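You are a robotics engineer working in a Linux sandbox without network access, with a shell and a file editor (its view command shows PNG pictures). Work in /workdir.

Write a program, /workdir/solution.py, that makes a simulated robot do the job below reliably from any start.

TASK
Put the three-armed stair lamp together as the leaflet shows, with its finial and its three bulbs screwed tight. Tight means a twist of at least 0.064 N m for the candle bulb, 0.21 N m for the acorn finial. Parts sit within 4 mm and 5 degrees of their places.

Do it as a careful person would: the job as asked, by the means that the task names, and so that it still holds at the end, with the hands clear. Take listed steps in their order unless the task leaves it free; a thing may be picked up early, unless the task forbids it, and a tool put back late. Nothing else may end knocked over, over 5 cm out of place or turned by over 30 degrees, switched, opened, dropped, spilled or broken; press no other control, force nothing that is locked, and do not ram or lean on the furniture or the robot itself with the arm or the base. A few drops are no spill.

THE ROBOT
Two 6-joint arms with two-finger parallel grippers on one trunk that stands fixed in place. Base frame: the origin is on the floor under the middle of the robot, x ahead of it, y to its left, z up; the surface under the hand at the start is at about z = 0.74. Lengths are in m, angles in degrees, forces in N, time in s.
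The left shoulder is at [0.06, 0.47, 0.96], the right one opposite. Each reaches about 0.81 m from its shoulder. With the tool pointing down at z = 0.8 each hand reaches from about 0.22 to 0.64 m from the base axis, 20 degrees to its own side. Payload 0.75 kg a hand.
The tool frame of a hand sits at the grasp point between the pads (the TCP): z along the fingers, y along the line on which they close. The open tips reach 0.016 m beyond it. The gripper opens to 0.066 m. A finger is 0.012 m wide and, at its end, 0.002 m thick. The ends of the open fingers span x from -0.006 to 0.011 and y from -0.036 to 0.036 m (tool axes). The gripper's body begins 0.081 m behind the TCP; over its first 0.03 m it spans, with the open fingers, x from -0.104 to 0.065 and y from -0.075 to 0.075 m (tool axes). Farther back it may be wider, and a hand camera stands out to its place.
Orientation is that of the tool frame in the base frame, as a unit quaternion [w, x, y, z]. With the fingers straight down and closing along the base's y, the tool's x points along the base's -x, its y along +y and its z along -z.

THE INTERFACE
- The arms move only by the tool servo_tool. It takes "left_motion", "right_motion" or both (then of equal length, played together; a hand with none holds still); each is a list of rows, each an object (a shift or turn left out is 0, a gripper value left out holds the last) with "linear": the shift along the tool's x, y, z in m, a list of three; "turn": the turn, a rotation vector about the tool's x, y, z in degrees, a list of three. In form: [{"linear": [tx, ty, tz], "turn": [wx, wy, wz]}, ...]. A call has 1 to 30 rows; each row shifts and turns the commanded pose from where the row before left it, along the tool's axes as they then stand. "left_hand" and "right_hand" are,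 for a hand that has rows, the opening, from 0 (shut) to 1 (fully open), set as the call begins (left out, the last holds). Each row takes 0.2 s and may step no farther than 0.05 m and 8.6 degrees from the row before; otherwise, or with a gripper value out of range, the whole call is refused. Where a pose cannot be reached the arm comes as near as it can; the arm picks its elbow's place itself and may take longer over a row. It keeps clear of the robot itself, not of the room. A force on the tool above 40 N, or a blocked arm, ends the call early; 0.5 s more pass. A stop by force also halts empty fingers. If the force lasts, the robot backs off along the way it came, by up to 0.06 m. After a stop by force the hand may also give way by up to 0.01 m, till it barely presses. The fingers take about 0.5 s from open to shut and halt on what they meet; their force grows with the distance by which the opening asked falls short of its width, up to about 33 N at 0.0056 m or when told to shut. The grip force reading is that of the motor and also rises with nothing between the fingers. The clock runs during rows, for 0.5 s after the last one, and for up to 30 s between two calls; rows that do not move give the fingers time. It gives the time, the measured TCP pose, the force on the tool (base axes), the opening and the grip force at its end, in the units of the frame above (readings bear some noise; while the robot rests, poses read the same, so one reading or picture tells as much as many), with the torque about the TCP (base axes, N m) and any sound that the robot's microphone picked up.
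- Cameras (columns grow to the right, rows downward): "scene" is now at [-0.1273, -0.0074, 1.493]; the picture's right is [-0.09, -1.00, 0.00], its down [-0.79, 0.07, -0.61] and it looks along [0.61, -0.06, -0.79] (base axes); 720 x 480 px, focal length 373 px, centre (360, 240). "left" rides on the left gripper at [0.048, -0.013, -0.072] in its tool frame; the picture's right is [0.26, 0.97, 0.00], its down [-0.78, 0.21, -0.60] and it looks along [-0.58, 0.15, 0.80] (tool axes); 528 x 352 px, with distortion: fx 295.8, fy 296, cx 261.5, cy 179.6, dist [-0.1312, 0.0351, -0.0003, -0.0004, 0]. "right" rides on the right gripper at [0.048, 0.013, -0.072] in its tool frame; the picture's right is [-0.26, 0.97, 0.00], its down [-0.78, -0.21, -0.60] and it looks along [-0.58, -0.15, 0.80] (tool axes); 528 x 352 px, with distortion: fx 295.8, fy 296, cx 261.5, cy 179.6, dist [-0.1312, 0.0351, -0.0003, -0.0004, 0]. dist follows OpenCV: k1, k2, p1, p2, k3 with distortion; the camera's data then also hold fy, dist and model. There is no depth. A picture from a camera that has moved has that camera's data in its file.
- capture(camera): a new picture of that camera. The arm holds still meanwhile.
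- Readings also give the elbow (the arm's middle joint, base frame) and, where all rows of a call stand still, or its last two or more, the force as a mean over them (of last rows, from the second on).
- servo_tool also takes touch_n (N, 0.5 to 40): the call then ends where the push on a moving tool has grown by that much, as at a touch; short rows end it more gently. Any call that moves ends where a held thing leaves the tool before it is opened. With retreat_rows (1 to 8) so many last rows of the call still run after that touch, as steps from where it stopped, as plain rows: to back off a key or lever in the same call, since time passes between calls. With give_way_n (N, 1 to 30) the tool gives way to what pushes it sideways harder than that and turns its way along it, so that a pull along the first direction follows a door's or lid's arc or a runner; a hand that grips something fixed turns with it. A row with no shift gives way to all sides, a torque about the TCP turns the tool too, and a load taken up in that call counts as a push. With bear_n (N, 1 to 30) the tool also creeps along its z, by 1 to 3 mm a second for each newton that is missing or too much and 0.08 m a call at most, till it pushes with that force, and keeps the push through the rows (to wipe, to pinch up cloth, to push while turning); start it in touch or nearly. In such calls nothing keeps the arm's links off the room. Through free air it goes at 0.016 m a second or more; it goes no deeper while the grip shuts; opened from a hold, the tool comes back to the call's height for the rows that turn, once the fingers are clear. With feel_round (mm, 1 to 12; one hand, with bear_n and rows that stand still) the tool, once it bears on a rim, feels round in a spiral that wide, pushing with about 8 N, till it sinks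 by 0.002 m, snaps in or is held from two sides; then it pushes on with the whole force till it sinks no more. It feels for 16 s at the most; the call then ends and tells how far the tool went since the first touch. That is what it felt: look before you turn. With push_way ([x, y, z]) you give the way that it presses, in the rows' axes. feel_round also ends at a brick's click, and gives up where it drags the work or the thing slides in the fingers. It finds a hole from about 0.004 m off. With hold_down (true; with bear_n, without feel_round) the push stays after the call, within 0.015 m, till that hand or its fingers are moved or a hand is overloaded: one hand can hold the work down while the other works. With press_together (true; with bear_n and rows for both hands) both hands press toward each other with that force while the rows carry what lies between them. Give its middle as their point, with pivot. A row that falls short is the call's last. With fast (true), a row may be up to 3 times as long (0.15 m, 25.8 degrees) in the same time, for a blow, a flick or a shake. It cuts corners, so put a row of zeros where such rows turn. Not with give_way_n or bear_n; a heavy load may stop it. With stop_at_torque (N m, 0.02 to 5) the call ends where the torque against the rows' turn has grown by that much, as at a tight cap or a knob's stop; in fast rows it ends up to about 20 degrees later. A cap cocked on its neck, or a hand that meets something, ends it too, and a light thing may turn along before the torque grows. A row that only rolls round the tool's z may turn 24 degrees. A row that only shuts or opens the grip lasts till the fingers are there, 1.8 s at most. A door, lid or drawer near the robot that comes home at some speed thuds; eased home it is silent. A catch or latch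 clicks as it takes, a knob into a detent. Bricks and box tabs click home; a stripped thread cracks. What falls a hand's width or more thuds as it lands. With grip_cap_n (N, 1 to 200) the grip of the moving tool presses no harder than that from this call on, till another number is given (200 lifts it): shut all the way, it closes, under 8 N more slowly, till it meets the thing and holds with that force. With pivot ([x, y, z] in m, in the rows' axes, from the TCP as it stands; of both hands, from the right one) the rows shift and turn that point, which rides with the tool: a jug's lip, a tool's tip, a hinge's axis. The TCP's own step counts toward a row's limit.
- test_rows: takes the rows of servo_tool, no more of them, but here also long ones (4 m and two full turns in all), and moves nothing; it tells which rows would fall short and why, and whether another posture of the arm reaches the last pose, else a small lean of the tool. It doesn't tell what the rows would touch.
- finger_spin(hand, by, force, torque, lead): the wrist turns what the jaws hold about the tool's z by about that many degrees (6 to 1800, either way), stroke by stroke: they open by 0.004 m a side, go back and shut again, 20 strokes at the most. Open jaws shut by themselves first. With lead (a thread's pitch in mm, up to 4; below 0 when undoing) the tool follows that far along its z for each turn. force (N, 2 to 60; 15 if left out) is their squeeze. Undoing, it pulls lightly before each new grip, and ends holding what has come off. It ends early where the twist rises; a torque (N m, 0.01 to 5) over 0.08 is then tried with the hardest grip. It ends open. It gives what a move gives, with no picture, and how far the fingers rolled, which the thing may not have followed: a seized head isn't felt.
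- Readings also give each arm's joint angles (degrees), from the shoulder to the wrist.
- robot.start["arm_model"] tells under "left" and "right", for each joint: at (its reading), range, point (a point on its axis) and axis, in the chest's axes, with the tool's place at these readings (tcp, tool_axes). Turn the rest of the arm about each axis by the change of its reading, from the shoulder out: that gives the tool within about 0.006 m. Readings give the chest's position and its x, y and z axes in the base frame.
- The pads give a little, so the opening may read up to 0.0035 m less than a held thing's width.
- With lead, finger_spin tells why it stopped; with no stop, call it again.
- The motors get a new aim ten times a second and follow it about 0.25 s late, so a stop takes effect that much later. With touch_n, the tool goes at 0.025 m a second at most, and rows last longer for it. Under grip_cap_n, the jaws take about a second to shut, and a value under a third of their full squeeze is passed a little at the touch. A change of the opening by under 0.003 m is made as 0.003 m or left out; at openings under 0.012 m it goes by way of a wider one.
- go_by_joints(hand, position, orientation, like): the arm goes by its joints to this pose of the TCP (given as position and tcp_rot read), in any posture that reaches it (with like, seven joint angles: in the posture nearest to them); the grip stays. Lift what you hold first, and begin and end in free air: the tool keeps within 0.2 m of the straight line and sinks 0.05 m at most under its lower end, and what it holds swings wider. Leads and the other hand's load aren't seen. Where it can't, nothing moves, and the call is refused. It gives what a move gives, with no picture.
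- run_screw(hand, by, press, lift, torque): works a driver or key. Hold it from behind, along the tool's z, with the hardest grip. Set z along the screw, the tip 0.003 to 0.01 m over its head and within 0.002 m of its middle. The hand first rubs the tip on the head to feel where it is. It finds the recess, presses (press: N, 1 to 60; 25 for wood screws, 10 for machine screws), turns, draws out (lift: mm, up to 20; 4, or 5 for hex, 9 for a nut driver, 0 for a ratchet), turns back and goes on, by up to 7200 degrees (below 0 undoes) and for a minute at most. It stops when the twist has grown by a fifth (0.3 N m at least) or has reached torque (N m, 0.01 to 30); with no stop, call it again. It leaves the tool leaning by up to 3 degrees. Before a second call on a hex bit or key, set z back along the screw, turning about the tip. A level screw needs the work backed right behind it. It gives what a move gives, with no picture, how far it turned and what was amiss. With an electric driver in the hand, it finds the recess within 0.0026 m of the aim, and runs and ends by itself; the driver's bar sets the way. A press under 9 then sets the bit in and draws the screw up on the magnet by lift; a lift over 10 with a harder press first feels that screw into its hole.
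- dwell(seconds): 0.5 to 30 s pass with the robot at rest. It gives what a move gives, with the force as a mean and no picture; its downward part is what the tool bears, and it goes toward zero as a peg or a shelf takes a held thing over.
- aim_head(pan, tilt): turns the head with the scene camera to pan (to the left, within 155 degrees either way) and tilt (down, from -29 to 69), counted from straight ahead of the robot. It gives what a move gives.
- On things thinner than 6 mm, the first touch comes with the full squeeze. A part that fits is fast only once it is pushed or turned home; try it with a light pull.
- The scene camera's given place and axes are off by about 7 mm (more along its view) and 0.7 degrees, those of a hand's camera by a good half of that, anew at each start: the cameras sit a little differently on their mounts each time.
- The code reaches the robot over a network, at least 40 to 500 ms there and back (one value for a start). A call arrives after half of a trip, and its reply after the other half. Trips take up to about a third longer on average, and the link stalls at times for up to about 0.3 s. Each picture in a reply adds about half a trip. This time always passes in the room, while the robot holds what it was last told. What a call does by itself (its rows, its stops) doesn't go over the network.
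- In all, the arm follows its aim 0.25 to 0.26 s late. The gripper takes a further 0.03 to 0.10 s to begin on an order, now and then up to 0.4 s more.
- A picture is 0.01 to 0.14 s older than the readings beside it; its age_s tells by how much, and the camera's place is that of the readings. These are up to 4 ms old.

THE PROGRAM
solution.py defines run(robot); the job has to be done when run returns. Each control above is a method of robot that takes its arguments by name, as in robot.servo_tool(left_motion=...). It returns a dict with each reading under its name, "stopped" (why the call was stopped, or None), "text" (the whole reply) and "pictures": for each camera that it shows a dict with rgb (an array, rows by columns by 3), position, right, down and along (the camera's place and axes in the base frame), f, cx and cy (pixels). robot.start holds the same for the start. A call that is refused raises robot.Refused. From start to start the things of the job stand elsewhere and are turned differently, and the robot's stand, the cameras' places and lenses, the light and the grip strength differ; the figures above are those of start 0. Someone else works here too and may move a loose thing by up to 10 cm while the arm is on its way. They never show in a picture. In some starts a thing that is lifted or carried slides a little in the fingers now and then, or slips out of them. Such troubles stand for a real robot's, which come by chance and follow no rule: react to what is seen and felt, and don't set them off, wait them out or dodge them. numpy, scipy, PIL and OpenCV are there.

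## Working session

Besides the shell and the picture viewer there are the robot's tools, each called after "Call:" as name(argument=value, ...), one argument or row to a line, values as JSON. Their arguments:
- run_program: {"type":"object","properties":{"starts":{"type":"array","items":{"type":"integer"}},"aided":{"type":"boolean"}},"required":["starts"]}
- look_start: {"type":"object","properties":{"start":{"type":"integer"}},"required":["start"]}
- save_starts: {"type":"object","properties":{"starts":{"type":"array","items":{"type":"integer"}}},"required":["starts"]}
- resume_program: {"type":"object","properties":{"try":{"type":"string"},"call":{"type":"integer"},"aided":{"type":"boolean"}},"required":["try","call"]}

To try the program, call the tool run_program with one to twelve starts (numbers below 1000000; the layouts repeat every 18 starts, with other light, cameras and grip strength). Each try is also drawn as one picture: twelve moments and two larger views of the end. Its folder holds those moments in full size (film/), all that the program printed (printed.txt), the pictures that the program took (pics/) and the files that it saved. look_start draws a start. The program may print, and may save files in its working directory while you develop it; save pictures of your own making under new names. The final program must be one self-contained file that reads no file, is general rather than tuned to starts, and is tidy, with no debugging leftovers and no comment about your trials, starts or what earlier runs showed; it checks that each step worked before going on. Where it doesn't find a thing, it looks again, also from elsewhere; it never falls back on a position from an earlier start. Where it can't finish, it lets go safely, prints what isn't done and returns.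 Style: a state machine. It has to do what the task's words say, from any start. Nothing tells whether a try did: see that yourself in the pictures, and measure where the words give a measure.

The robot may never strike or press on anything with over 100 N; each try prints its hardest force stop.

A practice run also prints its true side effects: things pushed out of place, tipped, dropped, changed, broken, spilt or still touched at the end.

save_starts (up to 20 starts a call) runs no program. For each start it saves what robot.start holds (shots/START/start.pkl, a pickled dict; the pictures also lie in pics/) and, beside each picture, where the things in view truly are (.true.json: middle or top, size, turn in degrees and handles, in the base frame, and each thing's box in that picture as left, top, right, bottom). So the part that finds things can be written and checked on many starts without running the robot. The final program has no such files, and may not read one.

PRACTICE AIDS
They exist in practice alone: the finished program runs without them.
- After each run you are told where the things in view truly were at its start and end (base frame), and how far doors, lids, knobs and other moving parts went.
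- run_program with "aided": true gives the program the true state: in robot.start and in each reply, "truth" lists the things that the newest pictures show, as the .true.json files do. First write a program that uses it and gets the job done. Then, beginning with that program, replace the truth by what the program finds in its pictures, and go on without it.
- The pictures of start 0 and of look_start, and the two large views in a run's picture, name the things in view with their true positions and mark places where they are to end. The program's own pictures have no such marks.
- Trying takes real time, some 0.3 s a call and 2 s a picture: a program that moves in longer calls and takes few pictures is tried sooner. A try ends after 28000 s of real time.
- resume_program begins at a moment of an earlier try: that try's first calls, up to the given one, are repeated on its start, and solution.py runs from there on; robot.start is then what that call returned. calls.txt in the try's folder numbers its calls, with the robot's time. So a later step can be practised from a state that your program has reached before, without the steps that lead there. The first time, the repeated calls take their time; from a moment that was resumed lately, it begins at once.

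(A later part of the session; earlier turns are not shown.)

```bash
cd /workdir && cat src/j_plan.py src/d_parts.py
```

```text
# ---------------------------------------------------------------- choosing grasps and places

STANDOFF = 50 * MM
BLOCK_CORNER = np.array([-96, 7.8, -50.7]) * MM
CORNER_FIRST = np.array([-9, -9, 0]) * DEG
HALF_IN = 12 * MM


class Place:
    """Where a thing is, or is to be: a pose on a parent, which it enters from above by depth.

    The fit is close over the last stretch, named gate; peg is the point of the thing that must find the way in.
    """

    def __init__(self, local, parent=None, depth=0.0, gate=None, peg=(0, 0, 0), cost=0.0):
        self.local, self.parent, self.depth, self.peg, self.cost = local, parent, depth, np.array(peg, float), cost
        self.gate = depth if gate is None else gate
        self.mouth = self.peg + self.gate * UP
        self.clear_height = max(depth, 15 * MM) + 25 * MM

    @property
    def T(self):
        return self.local if self.parent is None else self.parent.T @ self.local

    @property
    def in_lamp(self):
        return self.parent is not None and self.parent.kind.is_part

    @property
    def snug(self):
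        """Whether it is a pocket of the hub, which a block has to enter corner first."""
        return self.peg.any() and self.depth > HALF_IN

    @property
    def tipped(self):
        """The pose, in the place's frame, in which a block begins to enter."""
        return moved(turned(np.eye(4), CORNER_FIRST, self.peg), (self.depth - 2 * MM) * UP)

    def error(self, thing):
        """How far the peg of a thing is from where it should be."""
        return apply(inv(self.T) @ thing.T, self.peg) - self.peg


def holder_places(holder):
    if holder.kind.name == 'bulb holder':
        return [Place(T @ shift(z=6.5 * MM), holder, 13.5 * MM) for T in BULB_HOLES]
    return [Place(T @ shift(0, 90.5 * MM, 75 * MM) @ rz(np.pi / 2) @ ry(2.8 * DEG), holder, 6 * MM, peg=BLOCK_CORNER)
            for T in ARM_POCKETS]


def lamp_places(name, parent):
    """The places in the lamp for a kind of part, on the foot or on an arm."""
    if name == 'arm':
        return [Place(T @ shift(ARM_SPAN * MM, 0, SOCKET_TOP * MM), parent, 20.8 * MM, peg=BLOCK_CORNER) for T in SLOTS]
    if name == 'bulb':
        return [Place(shift(z=-14 * MM), parent, 14 * MM)]
    if name == 'shade':
        return [Place(shift(z=-29 * MM), parent, 89 * MM, 7.7 * MM)]
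    height = HUB_TOP + {'cover': 0, 'column': 28, 'finial': 88}[name]
    return [Place(shift(z=height * MM), parent, (ROD_TOP - height) * MM)]


def free_places(world, thing):
    """The places for a thing, in the lamp and in its holder, that no other has taken."""
    name = thing.kind.name
    places = [place for holder in world.all(name + ' holder') if holder.known for place in holder_places(holder)]
    if name in ('bulb', 'shade'):
        places += [place for arm in world.all('arm') if arm.in_lamp for place in lamp_places(name, arm)]
    elif name in ('arm', 'cover', 'column', 'finial'):
        places += [place for foot in world.all('foot') if foot.known for place in lamp_places(name, foot)]
    others = [other for other in world.all(name) if other.known and other is not thing]
    return [place for place in places if all(gap(place.T, other.T)[0] > 25 * MM for other in others)]


def find_seat(world, thing):
    """Notes the place, if any, in which a thing is seen to stand, and lets it ride with that."""
    thing.seat = None
    for place in free_places(world, thing):
        off, peg = inv(place.T) @ thing.T, place.error(thing)
        if norm(peg[:2]) < 12 * MM and -8 * MM < peg[2] < place.depth + 8 * MM and lean(off) < 25 * DEG:
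            if thing.kind.is_round or abs(heading(off[:3, 0])) < 20 * DEG:
                thing.seat = place
    thing.pass_to(thing.seat.parent if thing.seat else None)


def strain(q):
    """How awkward postures are for fine work: stretched out, with a straight wrist, or twisted."""
    stretched, straight = np.maximum(55 * DEG - q[..., 2], 0), np.maximum(28 * DEG - np.abs(q[..., 4]), 0)
    cost = (stretched / (14 * DEG)) ** 2 + (straight / (8 * DEG)) ** 2 + 4 * (q[..., 4] < 0)
    cost += (q[..., 3] / (90 * DEG)) ** 2 + 0.3 * (q[..., 5] / np.pi) ** 2
    return np.where(within_limits(q) & (np.abs(q[..., 4]) > 12 * DEG), cost, np.inf)


def upright_frame(thing, T):
    """The pose of a round thing spun so that its y axis is level; that of another thing as it is."""
    if not thing.kind.is_round or abs(T[2, 2]) > 0.9:
        return T
    return T @ rz(np.arctan2(-T[2, 1], -T[2, 0]))


def on_block(grasps):
    """Whether these poses of the tool, in the frame of a lamp arm, hold it by its block."""
    return grasps[..., 0, 3] < -60 * MM


def backed(grasps, distance):
    """Grasps drawn back from the thing: along the fingers, or from a block toward its top."""
    drawn = grasps.copy()
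    drawn[..., :3, 3] += distance * np.where(on_block(grasps)[..., None], UP, -grasps[..., :3, 2])
    return drawn


def blindness(hand, tools, point):
    """For each pose of the tool, a cost that grows as a point nears the border of the hand's pictures."""
    seen = apply(inv(tools @ hand.camera.local), point[None])[:, 0]
    outward = (np.abs(seen[:, :2]) / np.maximum(seen[:, 2:], 1 * MM) / (0.95, 0.62)).max(1)
    return 6 * np.clip((outward - 0.55) / 0.4, 0, 1.5) ** 2


class Access:
    """The cost, for one hand, of each grasp of a thing at a place, with the posture that it takes.

    The grasps are the tool's poses in the thing's frame: those of its kind, or others with the row of the kind's
    grasp from which they stem.
    """

    def __init__(self, world, hand, thing, place, obstacles, grasps=None, row=None):
        kind, held = thing.kind, grasps is not None
        grasps = grasps if held else kind.grasps
        rows = np.full(len(grasps), row) if held else np.arange(len(grasps))
        self.hand, self.place, self.frame = hand, place, upright_frame(thing, place.T)
        self.tools, width, wide = self.frame @ grasps, kind.width[rows], kind.opening[rows]
        last, extra = self.frame, np.where(kind.leeway[rows] < 8 * MM, 1.5, 0)
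        if place.gate:
            extra += blindness(hand, shift(z=place.gate + 8 * MM) @ self.tools, apply(place.T, place.mouth))
        if place.peg.any():
            extra += np.where(on_block(grasps), 0, np.inf)
        stages = [(shift(z=place.clear_height) @ self.tools, width)]
        if place.snug:
            stages.append((self.frame @ place.tipped @ grasps, width))
            last = moved(last, (HALF_IN + 3 * MM) * UP)
        stages[:0] = [(last @ grasps, wide), (last @ backed(grasps, STANDOFF), wide)]
        q = hand.postures(np.stack([poses for poses, _ in stages]))
        cost = np.where(np.abs(q - q[0]).max((0, 3)) < 45 * DEG, strain(q).max(0), np.inf)
        branch, each = np.argmin(cost, 1), np.arange(len(grasps))
        q, self.cost = q[:, each, branch], cost[each, branch]
        self.q = q[0]
        slant = np.arccos(np.clip(-self.tools[:, 2, 2], -1, 1))
        self.cost += np.where(slant < 80 * DEG, (slant / (55 * DEG)) ** 2 + extra, np.inf)
        for stage, (_, openings) in enumerate(stages):
            for opening in np.unique(openings):
                live = np.flatnonzero(np.isfinite(self.cost) & (openings == opening))
                if not len(live):
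                    continue
                room = world.clearance(hand, q[stage, live], opening, obstacles, 12 * MM, others=False)
                self.cost[live] += np.where(room > 1 * MM, ((12 * MM - room) / (8 * MM)) ** 2, np.inf)
                if stage == 0 and not held:
                    balls = gripper_balls(opening)
                    room = world.gaps(apply(grasps[live], balls[:, :3]), balls[:, 3], [(thing.shape, np.eye(4))], 5 * MM)
                    self.cost[live[room < 2 * MM]] = np.inf
        self.cost += world.rng.uniform(0, min(thing.troubles, 3), len(grasps))
        self.best = int(np.argmin(self.cost))
        self.open = np.isfinite(self.cost[self.best])


class Move:
    """One hand's way to take a thing from one place to another."""

    def __init__(self, kind, source, target):
        self.hand, self.source, self.target = source.hand, source, target
        putting = np.repeat(target.cost.reshape(-1, YAWS).min(1), YAWS) if kind.is_round else target.cost
        self.grasp = int(np.argmin(source.cost + putting))
        self.cost = source.cost[self.grasp] + putting[self.grasp]


def easiest(world, thing, place, obstacles):
    """The access of the hand that takes a thing at a place more easily."""
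    return min((Access(world, hand, thing, place, obstacles) for hand in world.hands), key=lambda a: a.cost[a.best])


def free_spots(world, radius, obstacles, wishes):
    """For each wished place, a nearby one on the table with room for a thing of this radius and a hand."""
    grid = np.mgrid[0.24:0.68:0.015, -0.62:0.62:0.015].reshape(2, -1).T
    grid = grid[world.on_table(grid) > radius + 20 * MM]
    column = np.stack([np.c_[grid, np.full(len(grid), TABLE_Z + z)] for z in (0.01, 0.04, 0.08, 0.14)], 1)
    room = world.gaps(column, radius + np.array([0, 0, 0.01, 0.03]), obstacles, 45 * MM)
    spots = []
    for wish in wishes:
        cost = np.linalg.norm(grid - wish, axis=1) - 3 * room + np.where(room < 12 * MM, np.inf, 0)
        if len(cost) and np.isfinite(cost.min()):
            spot = grid[np.argmin(cost)]
            spots += [spot] if all(norm(spot - other) > 0.04 for other in spots) else []
    return spots


def stopovers(world, thing, rests=None):
    """Places where a thing can be put down and taken anew, in one of its stable rests unless others are given."""
    kind, places, obstacles = thing.kind, [], world.obstacles(but=[thing]) + world.reserved
    wishes = [(0.3, 0), (0.45, 0)] + [(x, side * y) for side in (1, -1)
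                                      for x, y in ((0.3, 0.2), (0.48, 0.16), (0.32, 0.38), (0.5, 0.4))]
    for spot in free_spots(world, thing.shape.radius, obstacles, wishes):
        for rest in rests or kind.stable_rests():
            lying = lean(rest) > 1 * DEG
            places += [Place(shift(*spot, TABLE_Z) @ rz(yaw) @ rest, cost=2.0 * lying + 6 * norm(spot - (0.38, 0)))
                       for yaw in ([0] if kind.is_round and not lying else np.arange(8) * np.pi / 4)]
    for place in free_places(world, thing) if kind.name in ('arm', 'bulb') else ():
        rest = [(shape, T) for shape, T in obstacles if shape is not place.parent.shape]
        if not place.in_lamp and world.load_clearance(thing, place.T[None], rest)[0] > 3 * MM:
            place.cost = 1.0
            places.append(place)
    return places


def first_move(world, thing, goals):
    """The cost of the cheapest chain of moves that brings a thing to one of the goals, and its first move.

    A thing is not put down where what is still to come would bar the way to it.
    """
    regrasp = 7.0
    obstacles = world.obstacles(but=[thing])

    def accesses(place, to_come=world.to_come * (thing.kind.name != 'foot')):
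        return [Access(world, hand, thing, place, obstacles + to_come) for hand in world.hands]

    def cheapest(sources, ends):
        """From the accesses of one place to any of (accesses, cost of the rest)."""
        options = [(Move(thing.kind, source, target), rest) for targets, rest in ends
                   for source, target in zip(sources, targets) if source.open and target.open]
        return min(((move.cost + rest, move) for move, rest in options), key=lambda o: o[0], default=(np.inf, None))

    here = accesses(thing.place, [])
    if not any(access.open for access in here):
        return np.inf, None
    ends = [(accesses(goal), goal.cost) for goal in goals]
    if thing.kind.name == 'arm' and world.to_come:
        by_block = on_block(thing.kind.grasps)
        ends = [(end, cost + min(2 * regrasp, *(access.cost[by_block].min() for access in end))) for end, cost in ends]
    cost, move = cheapest(here, ends)
    if cost > regrasp + 1 + min(goal.cost for goal in goals):
        stops = [accesses(place) for place in stopovers(world, thing)]
        reach = ends
        for _ in range(2):
            reach = [(stop, regrasp + stop[0].place.cost + cheapest(stop, reach)[0]) for stop in stops]
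            reach = ends + sorted((end for end in reach if np.isfinite(end[1])), key=lambda end: end[1])[:40]
            cost, move = cheapest(here, reach)
            if cost < 2 * regrasp + 2:
                break
    return cost, move


def blockers(world, thing):
    """The loose parts that keep the hands from a thing."""
    loose = [other for other in world.known(but=[thing]) if other.is_loose]
    access = easiest(world, thing, thing.place, world.obstacles(but=[thing, *loose]))
    return [other for other in loose if access.open
            and np.isinf(Access(world, access.hand, thing, thing.place, [(other.shape, other.T)]).cost[access.best])]


# ---------------------------------------------------------------- choosing where the lamp stands

FOOT_RADIUS, LAMP_RADIUS = 70 * MM, 136 * MM


class Site:
    """The best spot for the foot: one from which the blocks and all screwed parts are in easy reach.

    The more reluctance, the more it takes to have the foot moved; a former choice is kept unless it is much worse.
    """

    def __init__(self, world, reluctance, former=None):
        foot = world.all('foot')[0]
        here, upright = foot.T[:2, 3], rz(heading(foot.T[:3, 0]))
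        grid = np.mgrid[0.32:0.56:0.01, -0.24:0.245:0.01].reshape(2, -1).T
        grid = grid[(world.on_table(grid) > FOOT_RADIUS + 10 * MM) & (np.linalg.norm(grid - here, axis=1) > 15 * MM)]
        spots = np.vstack([here, grid])
        way = np.linalg.norm(spots - here, axis=1)
        cost = 8 * way + reluctance * (way > 0)

        def postures_at(hand, tools):
            return hand.postures(np.array([shift(*spot, TABLE_Z) for spot in spots])[:, None] @ tools)

        sockets = [apply(upright @ T, (ARM_SPAN * MM, 0, 0.18)) for T in SLOTS]
        above = np.array([moved(TOOL_DOWN, point) for point in sockets + [0.235 * UP]])
        elbows = np.nan_to_num([postures_at(hand, above)[..., 0, 2] for hand in world.hands]).max(0)
        cost += np.where(elbows > 30 * DEG, (np.maximum(55 * DEG - elbows, 0) / (14 * DEG)) ** 2, 99).sum(1)
        arms = np.mean([arm.middle for arm in world.all('arm')], 0)
        hand = min(world.hands, key=lambda hand: norm(arms - shoulder(hand.side)))
        grasps = world.kinds['arm'].grasps[on_block(world.kinds['arm'].grasps)][[3, 5]]
        for place in lamp_places('arm', None):
            stages = [postures_at(hand, upright @ place.local @ T @ grasps) for T in (shift(z=0.065), place.tipped)]
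            cost += np.minimum(strain(np.array(stages)).max(0).min(2), 20).mean(1)
        for hand in world.hands:
            farthest = np.max([np.linalg.norm(spots + s[:2] - shoulder(hand.side)[:2], axis=1) for s in sockets], 0)
            cost += 25 * np.clip(farthest - 0.64, 0, 0.12)
        track = here + np.linspace(0, 1, 12)[:, None, None] * (spots - here)
        blocking = {}
        for thing in world.known(but=[foot]):
            outline = apply(thing.T, thing.shape.skin[:150])[:, :2]
            apart = np.linalg.norm(track[..., None, :] - outline, axis=3).min(2)
            passing = (apart[1:].min(0) < np.minimum(FOOT_RADIUS + 12 * MM, apart[0] - 1 * MM)) & (way > 0)
            if thing.kind.is_part:
                blocking[thing] = passing | (apart[-1] < LAMP_RADIUS + (35 if thing.kind.name == 'shade' else 15) * MM)
                cost += 2.5 * blocking[thing]
            else:
                room = apart[-1] - (LAMP_RADIUS if thing.kind.name == 'leaflet' else FOOT_RADIUS + 10 * MM)
                cost += 99 * (passing | (room < 0)) + 30 * np.maximum(0.09 - room, 0)
        if former:
            cost -= 3 * (np.linalg.norm(spots - former.place.T[:2, 3], axis=1) < 5 * MM)
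        best = np.argmin(cost)
        self.cost, self.reached = cost[best], best == 0
        self.place = Place(shift(*spots[best], TABLE_Z) @ upright)
        self.room = [(world.free_room, self.place.T)] + [(foot.shape, shift(*spot, TABLE_Z)) for spot in track[:, best]]
        self.lamp = [(foot.shape, self.place.T)]
        for name in ('arm', 'cover', 'column', 'finial'):
            self.lamp += [(world.kinds[name].shape, self.place.T @ place.local) for place in lamp_places(name, None)]
        self.lamp += [(world.kinds['bulb'].shape, T @ lamp_places('bulb', None)[0].local) for _, T in self.lamp[1:4]]
        lasting = world.obstacles(but=[foot, *blocking]) + self.lamp
        self.in_the_way = [thing for thing, blocks in blocking.items()
                           if blocks[best] or not easiest(world, thing, thing.place, lasting).open]


# ---------------------------------------------------------------- the parts (sizes in mm)

HUB_TOP, ROD_TOP, ARM_SPAN, SOCKET_TOP = 87.3, 188.0, 108.85, 117.2
SLOTS = [rz(k * 2 * np.pi / 3) for k in range(3)]
BULB_HOLES = [shift(x * MM) for x in (-70, 0, 70)]
ARM_POCKETS = [shift(x * MM, -49.8 * MM) for x in (-80, 0, 80)]
YAWS = 24


def foot_solids():
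    solids = [Lathe([(0, 0), (70, 0), (70, 7.1), (56, 15.4), (21.9, 25.6), (14.8, 38.4), (14.3, 47.8), (12.4, 54.2),
                     (29.1, 54.9), (37.9, 61.1), (37.9, HUB_TOP), (0, HUB_TOP)], BRASS, sides=64)]
    for T in SLOTS:
        for top, beyond in ((HUB_TOP, 37.9), (HUB_TOP + 30, 58)):
            solids += [Block((12.7, 28.7), (-8, 8), (64, top), BRASS, T, hollow=True),
                       Block((26.7, beyond), (-4.8, 4.8), (75.4, top), BRASS, T, hollow=True)]
    return solids + [Lathe([(0, 85), (3.8, 85), (3.8, 186.5), (2.8, ROD_TOP), (0, ROD_TOP)], STEEL)]


def arm_solids():
    """The origin is the middle of the socket's top; the square block lies toward -x."""
    bend = [(-82.3, -35.4), (-60.5, -35.4), (-42, -58.6), (-16.3, -59.8), (-1.1, -51.7), (0, -39.5)]
    return [Block((-96, -80.3), (-7.8, 7.8), (-50.7, -29.9), BRASS), *tube(bend, 4.1, BRASS),
            Lathe([(0, -39.5), (5, -39.5), (10.6, -31.5), (26.8, -30), (26.8, -21.3), (25, -21.3), (25, -29),
                   (0, -29)], BRASS),
            Lathe([(0, -30), (10.6, -30), (10.6, 0), (6.3, 0), (6.3, -15), (0, -15)], WHITE)]


def cover_solids():
    return [Lathe([(4.3, 0), (39, 0), (39, 4.5), (30, 7.1), (12.4, 15), (12.7, 24.3), (10.9, 28), (4.3, 28)], BRASS,
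                  sides=64)]


def column_solids():
    return [Lathe([(4.3, 0), (13.9, 0), (13.9, 3.4), (9.5, 10.4), (12.6, 34), (8.5, 50.6), (13, 55.7), (13.8, 60),
                   (4.3, 60)], BROWN)]


def finial_solids():
    return [Lathe([(0, 14), (4.3, 14), (4.3, 0), (9.7, 0), (9.7, 3.8), (6.6, 5.8), (13.3, 10.1), (14.4, 17.5),
                   (12.9, 26.1), (8, 33.7), (0, 38)], BRASS)]


def bulb_solids():
    return [Lathe([(0, 0), (3.5, 0), (5.4, 1.6), (5.4, 14.6), (0, 14.6)], STEEL),
            Lathe([(0, 13.6), (7.9, 13.6), (12.3, 23.3), (13.5, 35.7), (12.9, 43.7), (8.8, 60.4), (2, 71.6), (0, 74)],
                  WHITE)]


def shade_solids():
    outside = [(22.8, 0), (23.3, 10), (27.5, 22.4), (29, 34.2), (28.6, 53.2), (27.2, 64.9), (29.5, 80)]
    return [Lathe(outside + [(r - 2.7, z) for r, z in outside[::-1]], WHITE)]


def bulb_holder_solids():
    return [Block((-100, 100), (-22, 22), (0, 20), WOOD)] + [Bore(6.5, 5, 20, WOOD, T) for T in BULB_HOLES]


def arm_holder_solids():
    solids = [Block((-118, 118), (-69, 69), (0, 6.7), WOOD)]
    for T in ARM_POCKETS:
        solids += [Block((-15.1, 15.1), (-15.1, 15.1), (5.7, 34.1), WOOD, T),
                   Block((-9, 9), (-9, 9), (12, 34.1), WOOD, T, hollow=True),
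                   Block((-9, 9), (-9, 9), (12, 43), WOOD, T, hollow=True),
                   Block((-6.1, 6.1), (52.9, 65.1), (5.7, 11.4), WOOD, T)]
    return solids


def leaflet_solids():
    """The origin is the middle of the lower front edge; the sheet leans toward +x."""
    return [Wedge((0, 193, -210, 210, 0), (149, 193, -210, 210, 262), WHITE)]


def finger_solids():
    half = FULL_OPENING / MM / 2
    return [Wedge((-21.1, 19.8, half + 4.9, half + 24.6, -40), (-1.7, 8.2, half - 0.26, half + 1.32, 16), BLACK),
            Wedge((-21.1, 19.8, -half - 24.6, -half - 4.9, -40), (-1.7, 8.2, -half - 1.32, -half + 0.26, 16), BLACK)]


def resting(shape, up):
    """The pose on the table in which this direction of the shape points up, its middle over the origin."""
    T = pose(exp(swing(up, UP))) @ shift(*-shape.centre)
    return shift(z=-apply(T, shape.point)[:, 2].min()) @ T


class Kind:
    """A sort of thing: its shape, the ways in which it rests, and the grasps that suit it.

    Each hold gives a height on the thing's axis, how far beyond the TCP that point lies, the width there (all mm),
    and the least and greatest tilt of the hand from the axis (degrees). An arm can also be held by its block.
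    A screwed part needs a torque, and sinks by its thread, a lead for each turn.
    """

    def __init__(self, name, solids, count, grid=1.0, ups=(UP,), holds=(), squeeze=200, is_round=True,
                 torque=0.0, lead=0.0, thread=0.0, roughness=0.15):
        self.name, self.count, self.is_round, self.squeeze = name, count, is_round, squeeze
        self.torque, self.lead, self.thread = torque, lead, thread * MM
        self.shape = Shape(solids, grid * MM, roughness * MM)
        self.material = np.bincount(self.shape.material).argmax()
        self.rests = [resting(self.shape, up) for up in ups]
        self.is_part = bool(holds)
        self.choose_probes()
        self.yaw_step = np.clip(10 * MM / self.shape.radius, 4 * DEG, 20 * DEG)
        rows = [(0, 0, height, 0, 0, depth, width, 11, pitch, yaw) for height, depth, width, least, most in holds
                for pitch in np.arange(-135, 136, 7.5) if least <= abs(pitch) <= most
                for yaw in np.arange(YAWS) * 360 / YAWS]
        if name == 'arm':
            rows += [(-88.1, 0, -34.5, 3.2, 0, 14, 15.6, leeway, pitch, 180 * (pitch > 0))
                     for leeway in (11, 5) for pitch in (5, 10, 15, 20, 25, -25, -30, -35)]
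        rows = np.reshape(rows, (-1, 10)) * np.r_[[MM] * 8, DEG, DEG]
        self.points, self.width, self.leeway, self.pitch, self.yaw = rows[:, :3], *rows[:, 6:].T
        self.opening = np.minimum(self.width + 2 * self.leeway, FULL_OPENING)
        self.grasps = tool_facing(self.yaw, self.pitch)
        self.grasps[:, :3, 3] = self.points - np.einsum('nij,nj->ni', self.grasps[:, :3, :3], rows[:, 3:6])

    def choose_probes(self):
        """Points whose colours tell of the thing; one of them, the mark, is tried first."""
        coloured = np.flatnonzero(self.shape.skin_material != STEEL)[:120]
        around = self.shape.skin[coloured, None] + np.mgrid[-2:3, -2:3, -2:3].reshape(3, -1).T * MM
        self.probes = around[np.arange(len(around)), np.argmin(self.shape.distance(around), 1)]
        self.probe_material = self.shape.skin_material[coloured]
        self.probe_weight = np.full(len(coloured), 1 / len(coloured))
        self.mark = self.probes[np.argmin(np.linalg.norm(self.probes - self.shape.centre, axis=1))]
        if self.name in ('arm', 'shade'):
            self.mark = np.array([-88, 0, -35] if self.name == 'arm' else [0, 0, 40]) * MM
        if self.name == 'leaflet':
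            border = [(y, 0.0) for y in np.linspace(-0.2, 0.2, 14)]
            border += [(y, z) for y in (-0.21, 0.21) for z in np.linspace(0.02, 0.24, 8)]
            sheet = np.array([(0.568 * z, y, z) for y, z in border])
            inward = unit(np.array([(0.568 * (z == 0), -y * (z > 0), z == 0) for y, z in border]))
            self.probes = np.vstack([sheet + k * MM * inward for k in (6, 14, -6, -14)])
            self.probe_material, self.probe_weight = WHITE, np.repeat([1, 1, -1, -1], len(sheet)) / len(self.probes)
            self.mark = self.probes.mean(0)

    def yaws(self, rest):
        """The turns about the upright in which a rest looks different."""
        if self.is_round and lean(rest) < 1 * DEG:
            return [0.0]
        least, most = {'leaflet': (-32, 33), 'foot': (0, 120), 'bulb holder': (0, 180)}.get(self.name, (0, 360))
        return np.arange(least * DEG, most * DEG, self.yaw_step)

    def rest_error(self, degrees, millimetres):
        """Turns and shifts by which a thing may differ from a rest, given those in the table's plane."""
        tilt, height = {'arm': (8, 6), 'bulb': (2, 1), 'finial': (8, 1), 'leaflet': (1, 1)}.get(self.name, (0.15, 0.2))
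        return np.r_[np.array([tilt, tilt, degrees]) * DEG, np.array([millimetres, millimetres, height]) * MM]

    def stable_rests(self):
        """The rests in which a thing of this kind can be left on the table."""
        return self.rests[{'finial': slice(2), 'arm': slice(1, 3)}.get(self.name, slice(1))]


def catalogue():
    side, nearly_side = (-1, 0, 0), (-1, 0, 0.07)
    fallen = [(x, sign * y, z) for x, y, z in ((0.04, 0.82, 0.57), (0.2, 0.98, 0), (0.21, 0.77, -0.6))
              for sign in (1, -1)]
    kinds = [
        Kind('leaflet', leaflet_solids(), 1, grid=6, is_round=False, roughness=3),
        Kind('arm holder', arm_holder_solids(), 1, grid=2, is_round=False),
        Kind('bulb holder', bulb_holder_solids(), 1, grid=2, is_round=False),
        Kind('foot', foot_solids(), 1, grid=1.5, holds=[(104, 8, 7.6, 30, 60)], is_round=False),
        Kind('shade', shade_solids(), 3, ups=(UP, nearly_side), holds=[(66, 4, 58, 0, 45), (45, 4, 58, 30, 60)],
             squeeze=16, roughness=0.6),
        Kind('arm', arm_solids(), 3, ups=(UP, *fallen), holds=[(-10, 7, 21.2, 0, 75)], is_round=False),
        Kind('cover', cover_solids(), 1, holds=[(23, 9.5, 25, 0, 45)]),
        Kind('bulb', bulb_solids(), 3, ups=(nearly_side,), holds=[(36, 9, 27, 0, 135)], squeeze=16,
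             torque=0.064, lead=2.54, thread=7.6),
        Kind('column', column_solids(), 1, ups=(UP, side), holds=[(48, 2, 27, 0, 30), (34, 9, 25, 30, 135)]),
        Kind('finial', finial_solids(), 1, ups=(side, UP), holds=[(18, 9, 28.6, 0, 135)], squeeze=24,
             torque=0.21, lead=1.25, thread=8.0)]
    return {kind.name: kind for kind in kinds}
```

```bash
cd /workdir && cat src/h_world.py src/i_find.py src/f_belief.py
```

```text
# ---------------------------------------------------------------- the robot among the things

class Head:
    """The scene camera's pose as the robot gives it."""

    def __init__(self, picture):
        self.T = from_picture(picture)

    @staticmethod
    def jacobian():
        return np.zeros((6, Belief.SIZE))


class World:
    """All that is known about the robot and the table, kept up to date from pictures."""

    SEEN = 0.5

    def __init__(self, robot):
        self.robot, self.belief, self.rng = robot, Belief(), np.random.default_rng(0)
        self.kinds, self.open_fingers = catalogue(), Shape(finger_solids())
        self.free_room = Shape([Lathe([(0, 0), (160, 0), (160, 150), (0, 150)], BRASS)], 8 * MM)
        self.hands = [Hand(self.belief, self.call, robot.start, name) for name in ('left', 'right')]
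        self.head = Head(robot.start['pictures']['scene'])
        self.eye = Body(self.belief, np.eye(4), self.head)
        self.eye.loosen(0.6, (5, 5, 9), self.eye.T)
        self.things = [Thing(self.belief, kind) for kind in self.kinds.values() for _ in range(kind.count)]
        self.table_colours, self.table_sides, self.mirages = {}, None, []
        self.reserved, self.to_come = [], []

    def call(self, tool, **arguments):
        try:
            reply = getattr(self.robot, tool)(**arguments)
        except self.robot.Refused as refusal:
            raise Refusal(f'{tool} was refused: {refusal}') from None
        if 'left_position' in reply:
            for hand in self.hands:
                hand.read(reply)
        return reply

    def all(self, name):
        return [thing for thing in self.things if thing.kind.name == name]

    def known(self, but=()):
        return [thing for thing in self.things if thing.known and thing not in but]

    def on_table(self, points):
        """How far each point (x, y) lies inside the table's edge."""
        return -(points @ self.table_sides[:, :2].T + self.table_sides[:, 2]).max(-1)

    # -- looking

    def find_table(self, view):
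        """Takes the table's outline from the green that a view from the head shows."""
        green = cv2.morphologyEx((view.share[..., GREEN] > 0.6).astype(np.uint8), cv2.MORPH_OPEN, np.ones((5, 5)))
        _, patches, sizes, _ = cv2.connectedComponentsWithStats(green)
        pixels = np.argwhere(patches == 1 + np.argmax(sizes[1:, cv2.CC_STAT_AREA]))[:, ::-1]
        outline = cv2.convexHull(pixels.astype(np.int32))[:, 0]
        self.table_sides = ConvexHull(view.on_level(outline, TABLE_Z)[:, :2]).equations

    def table_in(self, view):
        """The pixels of a view that look down on the table, well inside its edge."""
        pixels = np.mgrid[0:view.width:4, 0:view.height:4].T
        inside = self.on_table(view.on_level(pixels, TABLE_Z)[..., :2]) > 15 * MM
        return cv2.resize(inside.astype(np.uint8), (view.width, view.height), interpolation=cv2.INTER_NEAREST) > 0

    def picture(self, hand=None):
        """A new view from a hand's camera, or from the head."""
        name, camera = (hand.name, hand.camera) if hand else ('scene', self.eye)
        picture = self.call('capture', camera=name)['pictures'][name]
        if hand:
            hand.read_picture(picture)
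        else:
            self.head.T = from_picture(picture)
        colour = table_colour(picture['rgb'])
        if colour is not None or name not in self.table_colours:
            self.table_colours[name] = np.array([137.0, 150.0, 124.0]) if colour is None else colour
        view = View(picture, camera.T, self.table_colours[name])
        view.camera = camera
        return view

    def mask_robot(self, view):
        view.robot_depth[:] = 9
        for hand in self.hands:
            if view.camera is not hand.camera:
                for centre, radius in zip(*hand.balls()):
                    view.hide_behind(centre + CUBE * (0.85 * radius + 4 * MM), 1)
                continue
            depths = np.arange(16, -65, -4)
            sections = [[(x, y + hand.opening / MM / 2, z) for x in s[:2] for y in s[2:]]
                        for z, s in zip(depths, map(finger_section, depths))]
            for mirror in (1, -1):
                for piece in zip(sections, sections[1:]):
                    view.hide_behind(apply(hand.T, np.vstack(piece) * (MM, mirror * MM, MM)), 3)

    def find_fingers(self, hand, view):
        """Measures how the camera sits on the hand, from the open fingers in its picture."""
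        relation = hand.fingers.against(hand.camera)
        spread = relation @ self.belief.P @ relation.T
        fit = best_fit(view, self.open_fingers, hand.T, spread, [], False, self.rng)
        if fit is None or fit.support < 0.4:
            return False
        self.belief.update(fit.rows @ relation, fit.values, fit.noise())
        view.T = hand.camera.T
        return True

    def in_front_of(self, view, thing, T):
        """The known things that may hide parts of a thing at pose T."""
        eye, middle = view.T[:3, 3], apply(T, thing.shape.centre)
        way, found = unit(middle - eye), []
        for other in self.known(but=[thing]):
            to = other.middle - eye
            if norm(to - way * np.clip(to @ way, 0, norm(middle - eye))) < other.shape.radius + thing.shape.radius:
                found.append((other.shape, other.T))
        return found

    def measure(self, view, thing, thorough):
        """Fits a thing near where it is believed to be, and learns from that.

        Gives True if it is there, False if it is not, and None if this view cannot tell.
        """
        relation, others = thing.against(view.camera), self.in_front_of(view, thing, thing.T)
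        spread, fit, play, merit = relation @ self.belief.P @ relation.T, None, None, -1
        for k, wider in enumerate(thing.plays()[:3 if thorough else 1]):
            tried = best_fit(view, thing.shape, thing.T, spread + wider, others, thing.kind.is_round, self.rng)
            if tried is None:
                return None
            if tried.support * min(1, tried.edges / max((fit or tried).edges, 1) + 0.2) - 0.025 * k > merit:
                fit, play, merit = tried, wider, tried.support - 0.025 * k
        note_fit(self, view, thing, fit)
        if fit.support < self.SEEN or fit.edges < 20:
            return False if fit.support < 0.35 and fit.edges >= 30 else None
        if self.belief.surprise(fit.rows @ relation, fit.values, fit.noise()) > 25:
            if fit.support < 0.6:
                return None
            self.belief.P[thing.slot, thing.slot] += play + np.outer(fit.step, fit.step)
        self.learn(view, thing, fit)
        return True

    def learn(self, view, thing, fit):
        self.belief.update(fit.rows @ thing.against(view.camera), fit.values, fit.noise())
        view.T = view.camera.T
        if thing.kind.name == 'foot' and not any(arm.in_lamp or arm.grip is not None for arm in self.all('arm')):
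            turn, margin = pocket_turn(view, thing.T)
            if abs(turn) > 5 * DEG and margin > 0.03:
                say('pockets turned', turn / DEG, margin)
                thing.local = thing.local @ rz(turn)
                thing.loosen(3 * UP, 0, thing.T)

    def look(self, hand=None, first=()):
        """Takes a picture and measures all that it shows; gives the view, with the outcome for each thing."""
        view = self.picture(hand)
        self.mask_robot(view)
        sizes = {}
        for thing in self.known():
            middle = apply(inv(view.T), thing.middle)
            size = view.focal[0] * thing.shape.radius / norm(middle)
            outside = np.abs(view.project(middle) - view.middle) - view.middle
            if middle[2] > 0 and outside.max() < size and (hand is None or norm(middle) < 0.45 or thing in first):
                sizes[thing] = size
        view.outcome = {}
        for thing in sorted(sizes, key=lambda t: (t.kind.name == 'leaflet', t in first, -sizes[t])):
            view.outcome[thing] = seen = self.measure(view, thing, thing in first)
            if seen is not None:
                thing.misses = 0 if seen else thing.misses + 1
        return view

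    # -- keeping clear

    @staticmethod
    def gaps(centres, radii, obstacles, limit):
        """For each set of balls, its least distance from the obstacles (shape, pose), up to limit."""
        least = np.full(len(centres), limit)
        for shape, T in obstacles:
            offset = centres - apply(T, shape.centre)
            near = np.einsum('kni,kni->kn', offset, offset) < (shape.radius + radii + limit) ** 2
            sets, balls = np.nonzero(near)
            if len(sets):
                np.minimum.at(least, sets, shape.distance(apply(inv(T), centres[sets, balls])) - radii[balls])
        return least

    def obstacles(self, but=()):
        return [(thing.shape, thing.T) for thing in self.known(but)]

    def clearance(self, hand, q, opening, obstacles, limit=30 * MM, others=True, floor=TABLE_Z):
        """For each posture, how far the hand and arm stay from the table, the obstacles and the rest of the robot."""
        frames, gripper = hand.frames(q), gripper_balls(opening)
        limb = limb_balls(frames)
        centres = np.concatenate([apply(frames[-1], gripper[:, :3]), limb], 1)
        radii = np.r_[gripper[:, 3], LIMB_RADII]
        padded = radii + np.where(radii > 16 * MM, 4 * MM, 0)
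        least = np.minimum(self.gaps(centres, padded, obstacles, limit), (centres[..., 2] - padded).min(1) - floor)
        bench = np.maximum(centres[:, :len(gripper), 0] - 0.195, centres[:, :len(gripper), 2] - 0.84)
        least = np.minimum(least, (bench - padded[:len(gripper)]).min(1))
        body = centres[:, :len(BODY_BALLS) - 3, None]
        own = np.linalg.norm(body - limb[:, None], axis=3) - BODY_BALLS[:-3, 3, None] - (LIMB_RADII - 10 * MM)
        least = np.minimum(least, np.where(own.min((1, 2)) < 0, -1, 1))
        if others:
            there, sizes = self.other(hand).balls()
            big, large = radii > 10 * MM, sizes > 10 * MM
            apart = np.linalg.norm(centres[:, big, None] - there[large], axis=3) - radii[big, None] - sizes[large]
            least = np.minimum(least, apart.min((1, 2)) - 40 * MM)
        return least

    def load_clearance(self, thing, poses, obstacles, limit=30 * MM):
        points = apply(poses, thing.shape.skin[:250])
        least = self.gaps(points, np.zeros(points.shape[1]), obstacles, limit)
        return np.minimum(least, points[..., 2].min(1) - TABLE_Z)

    def other(self, hand):
        return self.hands[1 - self.hands.index(hand)]

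    # -- travelling

    @property
    def safe_level(self):
        """The height to keep above: while the place of a part is in doubt, it may stand anywhere."""
        return TABLE_Z + 65 * MM * any(thing.kind.is_part and not thing.checked for thing in self.things)

    def room_at(self, hand, q):
        """How far the hand and its load stay from all else; a load also keeps in from the table's edge."""
        obstacles = self.obstacles(but=[hand.load])
        room = self.clearance(hand, q, hand.opening, obstacles, floor=self.safe_level)
        if hand.load:
            poses = hand.frames(q)[-1] @ hand.load.local
            inside = self.on_table(apply(poses, hand.load.shape.centre[None])[:, 0, :2])
            room = np.min([room, self.load_clearance(hand.load, poses, obstacles), 0.3 * inside], 0)
        return room

    def route(self, hand, goal, margin):
        """Postures that lead to the goal by straight moves of the joints, clear of everything and as low as may be."""
        def between(a, b):
            return np.linspace(a, b, 2 + int(np.abs((b - a) * (0.6, 0.6, 0.5, 0.25, 0.25, 0.12)).sum() / (12 * MM)))

        def free(a, b):
            q = between(a, b)
            tips = hand.frames(q)[-1][:, :3, 3]
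            away = np.linalg.norm(tips[:, None] - tips[[0, -1]], axis=2)
            need = np.minimum(margin, (self.room_at(hand, q[[0, -1]]) - 3 * MM + 0.2 * away).min(1))
            return all((self.room_at(hand, q[k::3]) >= need[k::3]).all() for k in range(min(3, len(q))))

        def raised(q, height):
            for inward in (0, 0.3, 0.7):
                T = hand.frames(q)[-1]
                back = unit((shoulder(hand.side) - T[:3, 3]) * (1, 1, 0))
                higher = hand.posture_near(moved(T, height * (UP + inward * back)), q)
                if within_limits(higher):
                    return higher
            return q

        def exits(q):
            """The posture itself and those straight above it that can be reached from it, by height."""
            found, least = {0: q}, min(self.room_at(hand, q[None])[0], margin) - 3 * MM
            for height in (0.03, 0.06, 0.1, 0.15, 0.22):
                room = self.room_at(hand, between(q, raised(q, height)))
                if room.min() >= least and room[-1] > margin / 2:
                    found[height] = raised(q, height)
            return found

        if free(hand.q, goal):
            return [goal]
        ups, downs = exits(hand.q), exits(goal)
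        for up, down in sorted(((up, down) for up in ups for down in downs), key=lambda pair: sum(pair) + max(pair)):
            a, b = ups[up], downs[down]
            over = raised((a + b) / 2, 0.06)
            for stops in [[a, b]] + [[a, over, b]] * bool(self.room_at(hand, over[None])[0] > margin):
                if all(free(p, q) for p, q in zip(stops, stops[1:])):
                    return stops[not up:] + [goal] * bool(down)
        trees = [[[hand.q] * bool(up) + [a] for up, a in ups.items()],
                 [[goal] * bool(down) + [b] for down, b in downs.items()]]
        for _ in range(150):
            base = raised(hand.q + self.rng.uniform() * (goal - hand.q), self.rng.uniform(0.02, 0.25))
            q = np.clip(base + self.rng.normal(0, (12, 8, 8, 12, 12, 30)) * DEG, JOINT_LOW, JOINT_HIGH)
            if self.room_at(hand, q[None])[0] < margin:
                continue
            joined = []
            for tree in trees:
                nearest = sorted(tree, key=lambda branch: norm(branch[-1] - q))[:2]
                joined.append(next((branch + [q] for branch in nearest if free(branch[-1], q)), None))
                tree += [joined[-1]] if joined[-1] else []
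            if all(joined):
                return joined[0][1:] + joined[1][-2::-1]
        return None

    def travel(self, hand, goal):
        """Takes a hand through free air to a posture."""
        stops = self.route(hand, goal, 22 * MM) or self.route(hand, goal, 10 * MM)
        if stops is None:
            raise Trouble(f'no free way for the {hand.name} hand')
        for before, stop in zip([hand.q] + stops, stops):
            legs = int(np.ceil(np.abs((stop - before) * (1, 1, 1, 0.5, 0.7, 0.3)).max() / (40 * DEG)))
            for leg in range(1, legs + 1):
                q = before + (stop - before) * leg / legs
                if leg == legs or abs(q[4]) > 8 * DEG:
                    hand.jump(q)

    def park(self, hand):
        """Takes a hand out of the other's way and out of the head's view."""
        if np.abs(hand.q - PARKED).max() > 8 * DEG:
            self.travel(hand, PARKED)

    def viewpoints(self, hand, point, but=()):
        """Postures from which a hand's camera has a point in view between its fingers, as (cost, hand, posture)."""
        yaw, pitch, distance = np.meshgrid(np.arange(0, 360, 22.5) * DEG, np.array([-15, 0, 15, 30, 45]) * DEG,
                                           (0.19, 0.24, 0.3))
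        tools, distance = tool_facing(yaw.ravel(), pitch.ravel()), distance.ravel()
        cameras = tools @ hand.camera.local
        sight = cameras[:, :3, :3] @ unit((0.03 * hand.side, -0.17, 1))
        eyes = point - distance[:, None] * sight
        tools[:, :3, 3] = eyes - cameras[:, :3, 3]
        q = hand.postures(tools)[:, 0]
        cost = 0.3 * strain(q) + 25 * distance + (np.arccos(-sight[:, 2]) / (15 * DEG) - 2.2) ** 2 + 0.2 * np.abs(q - hand.q).sum(1)
        live = np.flatnonzero(np.isfinite(cost))
        room = self.clearance(hand, q[live], FULL_OPENING, self.obstacles(), others=False, floor=self.safe_level)
        live = live[room > 25 * MM]
        for shape, T in self.obstacles(but):
            into = inv(T)
            cost[live] += 5 * shape.blocks(np.tile(apply(into, point), (len(live), 1)), apply(into, eyes[live]), 0.01)
        return [(cost[k], hand, q[k]) for k in live]

    def go_and_see(self, point, but=(), vary=0):
        """Takes the camera that is best placed for it to a view of a point; gives its hand, or None."""
        views = [view for hand in self.hands for view in self.viewpoints(hand, point, but)]
        views.sort(key=lambda view: view[0] + self.rng.uniform(0, 2 * min(vary, 3)))
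        for _, hand, q in views[:4]:
            self.park(self.other(hand))
            if self.route(hand, q, 22 * MM):
                self.travel(hand, q)
                if hand.opening < FULL_OPENING - 4 * MM:
                    hand.set_opening(FULL_OPENING)
                return hand
        return None


# ---------------------------------------------------------------- finding things

class Search:
    """Finds things in one view by trying their rests all over the table."""

    def __init__(self, world, view):
        self.world, self.view = world, view
        self.evidence = view.share - np.float32(0.45)
        self.evidence[..., WHITE] *= np.clip((view.signal[..., 0] - 0.45) / 0.3, 0.1, 1)  # a shade is dark inside
        self.evidence[(view.robot_depth < 9) | ~world.table_in(view)] = 0
        self.evidence[[0, -1]] = self.evidence[:, [0, -1]] = 0
        for thing in world.known():
            self.explain(thing)

    def explain(self, thing):
        """What a known thing covers speaks for no other; only holders and the leaflet leave room before them."""
        kind = thing.kind
        covered = np.any([self.view.covered_by(apply(thing.T, piece), 4 if kind.name == 'leaflet' else 1)[0]
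                          for piece in kind.shape.pieces], 0)
        if kind.material == WOOD:
            self.evidence[covered, BRASS] -= 0.6 * np.maximum(self.evidence[covered, WOOD], 0)
        self.evidence[covered, slice(None) if kind.is_part else kind.material] = -0.05

    def colour_score(self, kind, poses, offsets=np.zeros((1, 3))):
        """For each pose and each shift of it, how well the colours under the shape suit it."""
        points = apply(poses, kind.probes)[:, None] + offsets[:, None]
        return self.evidence[(*self.view.cells(self.view.pixels(points)), kind.probe_material)] @ kind.probe_weight

    def guesses(self, kind, centre, radius, count):
        """The poses, unlike each other, that suit the colours best."""
        step = np.clip(kind.shape.radius / 16, 2.5 * MM, 8 * MM)
        grid = np.mgrid[0.15:0.9:step, -0.8:0.8:step, 0:1].reshape(3, -1).T
        in_reach = np.hypot(grid[:, 0] - shoulder(1)[0], np.abs(grid[:, 1]) - shoulder(1)[1]) < 0.76
        grid = grid[(np.linalg.norm(grid[:, :2] - centre[:2], axis=1) < radius) & (in_reach | (not kind.is_part))]
        promising = cv2.dilate(np.ascontiguousarray(self.evidence[..., kind.material]), np.ones((3, 3))) > 0.05
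        poses, scores = [], []
        for rest in kind.rests:
            mark = apply(rest, kind.mark)
            heights = (10 * MM, 40 * MM, 70 * MM) if kind.name == 'shade' else (mark[2],)
            spots = grid[np.any([promising[self.view.cells(self.view.pixels(grid + (TABLE_Z + z) * UP))]
                                 for z in heights], 0)]
            for yaw in kind.yaws(rest) if len(spots) else ():
                T = shift(z=TABLE_Z) @ rz(yaw) @ shift(*-mark[:2]) @ rest
                score = self.colour_score(kind, T[None], spots)[0]
                for k in np.argsort(-score)[:200]:
                    poses.append(moved(T, spots[k]))
                    scores.append(score[k] + 0.1 * (len(kind.yaws(rest)) == 1))
        if not poses:
            return []
        poses, scores, chosen = np.array(poses), np.array(scores), []
        ends = kind.shape.radius * np.vstack([np.zeros(3), np.eye(3)[2 if kind.is_round else 0:]])
        ends = apply(poses, kind.shape.centre + ends)
        while len(chosen) < count and scores.max() > 0.03:
            best = np.argmax(scores)
            chosen.append(poses[best])
            scores[np.linalg.norm(ends - ends[best], axis=2).max(1) < min(0.6 * kind.shape.radius, 0.025)] = -1
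        return chosen

    def quality(self, kind, fit):
        """How well a fit is borne out by edges, by the colours inside it and by those around it; at most about 1."""
        if fit is None or fit.edges < Fit.LEAST_EDGES:
            return 0.0
        inside = self.colour_score(kind, fit.T[None])[0, 0]
        contrast = fit.contour.outline_score(fit.T, np.zeros((1, 6)), 2)[0]
        return 0.5 * fit.support + min(0.6 * inside, 3 * inside - 0.2) + 0.3 * contrast - 0.003 * fit.surprise

    def best(self, thing, centre=np.zeros(2), radius=9.0, count=8):
        """The quality and the fit of the likeliest pose for a thing."""
        kind, world, fits = thing.kind, self.world, []
        J = self.view.camera.jacobian()
        camera_spread = J @ world.belief.P @ J.T
        likely = [T for T in [thing.T] + [place.T for place in free_places(world, thing)]
                  if norm(T[:2, 3] - centre[:2]) < radius and T[2, 3] > TABLE_Z - 5 * MM]
        for T in self.guesses(kind, centre, radius, count) + likely:
            middle, into = apply(T, kind.shape.centre), adjoint(inv(T))
            mirages = world.mirages if self.view.camera is world.eye else []
            if not any(name == kind.name and norm(middle - spot) < 0.025 for name, spot in mirages):
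                root = into @ adjoint(shift(*middle)) * kind.rest_error(kind.yaw_step / DEG / 2, 3)
                spread = root @ root.T + into @ camera_spread @ into.T
                others = world.in_front_of(self.view, thing, T)
                fits.append(best_fit(self.view, kind.shape, T, spread, others, kind.is_round, world.rng))
        return max(((self.quality(kind, fit), fit) for fit in fits), key=lambda pair: pair[0], default=(0.0, None))

    def find(self, thing, least, centre=np.zeros(2), radius=9.0):
        """Adopts the likeliest pose for a thing, if its quality is at least so high."""
        quality, fit = self.best(thing, centre, radius)
        say('find', thing.kind.name, self.world.things.index(thing), quality, fit and apply(fit.T, thing.shape.centre) / MM)
        if quality > least:
            self.adopt(thing, fit)
        return thing.known

    def adopt(self, thing, fit):
        """Takes it that a thing lies on the table as fitted."""
        before = thing.T
        thing.put(fit.guess)
        error = thing.kind.rest_error(20, 20)
        thing.loosen(error[:3] / DEG, error[3:] / MM, thing.level_frame)
        thing.known, thing.checked, thing.done, thing.misses, thing.seat = True, False, False, 0, None
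        self.world.learn(self.view, thing, fit)
        if thing.kind.name == 'foot':
            thing.local = min((thing.local @ T for T in SLOTS), key=lambda T: gap(T, before)[1])
        self.explain(thing)


# ---------------------------------------------------------------- what is believed, and how firmly

class Belief:
    """A Kalman filter over the errors of arms, cameras and things. Each owner has six entries in it."""

    SIZE = 6 * 32

    def __init__(self):
        self.owners = []
        self.P = np.zeros((self.SIZE, self.SIZE))

    def enrol(self, owner):
        self.owners.append(owner)
        return slice(6 * len(self.owners) - 6, 6 * len(self.owners))

    def surprise(self, H, values, noise):
        return float(values @ np.linalg.solve(H @ self.P @ H.T + noise, values))

    def update(self, H, values, noise):
        HP = H @ self.P
        gain = np.linalg.solve(HP @ H.T + noise, HP).T
        self.P -= gain @ HP
        self.P = (self.P + self.P.T) / 2
        for owner, step in zip(self.owners, (gain @ values).reshape(-1, 6)):
            owner.correct(step)

    def fade(self, slot, kept):
        self.P[slot] *= kept
        self.P[:, slot] *= kept


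class Angles:
    """Errors of an arm's six joints."""

    def __init__(self, belief, degrees):
        self.belief, self.slot = belief, belief.enrol(self)
        self.value, self.variance = np.zeros(6), np.diag((np.array(degrees) * DEG) ** 2)
        belief.P[self.slot, self.slot] = self.variance

    def correct(self, step):
        self.value = self.value + step

    def fade(self, kept):
        self.value = self.value * kept
        self.belief.fade(self.slot, kept)
        self.belief.P[self.slot, self.slot] += (1 - kept ** 2) * self.variance


class Body:
    """Something with an uncertain pose on a parent: a hand, another body, or None for the room."""

    def __init__(self, belief, local, parent=None):
        self.belief, self.slot = belief, belief.enrol(self)
        self.local, self.parent = local, parent

    @property
    def T(self):
        return self.local if self.parent is None else self.parent.T @ self.local

    def jacobian(self):
        """Its small step in the base frame, per entry of the belief."""
        J = np.zeros((6, Belief.SIZE)) if self.parent is None else self.parent.jacobian()
        J[:, self.slot] += adjoint(self.T)
        return J

    def against(self, other):
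        """Its small step in its own frame as seen from another, per entry of the belief."""
        return adjoint(inv(self.T)) @ (self.jacobian() - (0 if other is None else other.jacobian()))

    def correct(self, step):
        self.local = self.local @ twist(step)

    def covariance(self, degrees, millimetres, frame):
        """The covariance, in its own frame, of turns and shifts of these sizes along a frame's axes."""
        root = adjoint(inv(self.T) @ frame) * np.r_[np.ones(3) * degrees * DEG, np.ones(3) * millimetres * MM]
        return root @ root.T

    def loosen(self, degrees, millimetres, frame):
        self.belief.P[self.slot, self.slot] += self.covariance(degrees, millimetres, frame)

    def put(self, local, parent=None):
        """Sets the pose anew, as certain and unrelated to all else."""
        self.local, self.parent = local, parent
        self.belief.fade(self.slot, 0)

    def pass_to(self, parent):
        """Changes the parent; the pose and what is known about it stay."""
        J, P, T = self.against(parent), self.belief.P, self.T
        P[self.slot] = J @ P
        P[:, self.slot] = P @ J.T
        self.local, self.parent = T if parent is None else inv(parent.T) @ T, parent

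    def pull(self, goal, degrees, millimetres, frame, other=None):
        """Takes in that it lies at the goal pose, this closely along a frame's axes, as seen from another."""
        error = np.r_[np.ones(3) * degrees * DEG, np.ones(3) * millimetres * MM]
        H = adjoint(inv(frame) @ self.T) @ self.against(other)
        self.belief.update(H, untwist(inv(frame) @ goal @ inv(self.T) @ frame), np.diag(error ** 2))


class Thing(Body):
    """A part of the lamp, a holder or the leaflet."""

    def __init__(self, belief, kind):
        super().__init__(belief, np.eye(4))
        self.kind, self.shape = kind, kind.shape
        self.known = self.checked = self.done = False
        self.misses = self.troubles = self.turns = 0
        self.seat = self.grip = None

    @property
    def place(self):
        return Place(self.local, self.parent, self.seat.depth if self.seat else 0.0, gate=0.0)

    @property
    def in_lamp(self):
        return self.known and self.seat is not None and self.seat.in_lamp

    @property
    def is_loose(self):
        return self.kind.is_part and self.kind.name != 'foot' and not self.in_lamp

    @property
    def doubtful(self):
        """Whether it needs a close look: a part that has had none, or a thing that pictures keep missing."""
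        return (self.kind.is_part and not self.checked) or (self.misses >= 3 and not self.in_lamp)

    @property
    def spins_idly(self):
        """Whether a screwed part has been given far more turns than its thread has."""
        return (self.turns - 2.5) * self.kind.lead * MM > 1.5 * self.kind.thread

    @property
    def held_firmly(self):
        """Whether it is a lamp arm held by the flats of its block, where it can sink but not turn."""
        return self.grip is not None and self.grip[0] < -60 * MM

    def take_seat(self, off=np.eye(4)):
        """Takes it that the thing stands in its seat, or just this far off it."""
        self.put(self.seat.local @ off, self.seat.parent)
        self.loosen(0.5, 0.5, self.T)

    def plays(self):
        """Covariances of ever larger moves that it may have made unnoticed."""
        if self.held_firmly:
            return [self.covariance(0, size * UP, self.T) for size in (0.5, 2, 5)]
        if self.grip is not None:
            frame = pose(self.parent.T[:3, :3], apply(self.T, self.grip))
            return [self.covariance(size * np.array([0.4, 1, 0.4]), size * np.array([0.4, 0.1, 0.4]), frame)
                    for size in (2, 6, 15)]
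        return [self.covariance(degrees, millimetres, self.level_frame)
                for degrees, millimetres in ((1, 1), (np.array([3, 3, 6]), 4))]

    @property
    def middle(self):
        return apply(self.T, self.shape.centre)

    @property
    def level_frame(self):
        return shift(*self.middle)
```

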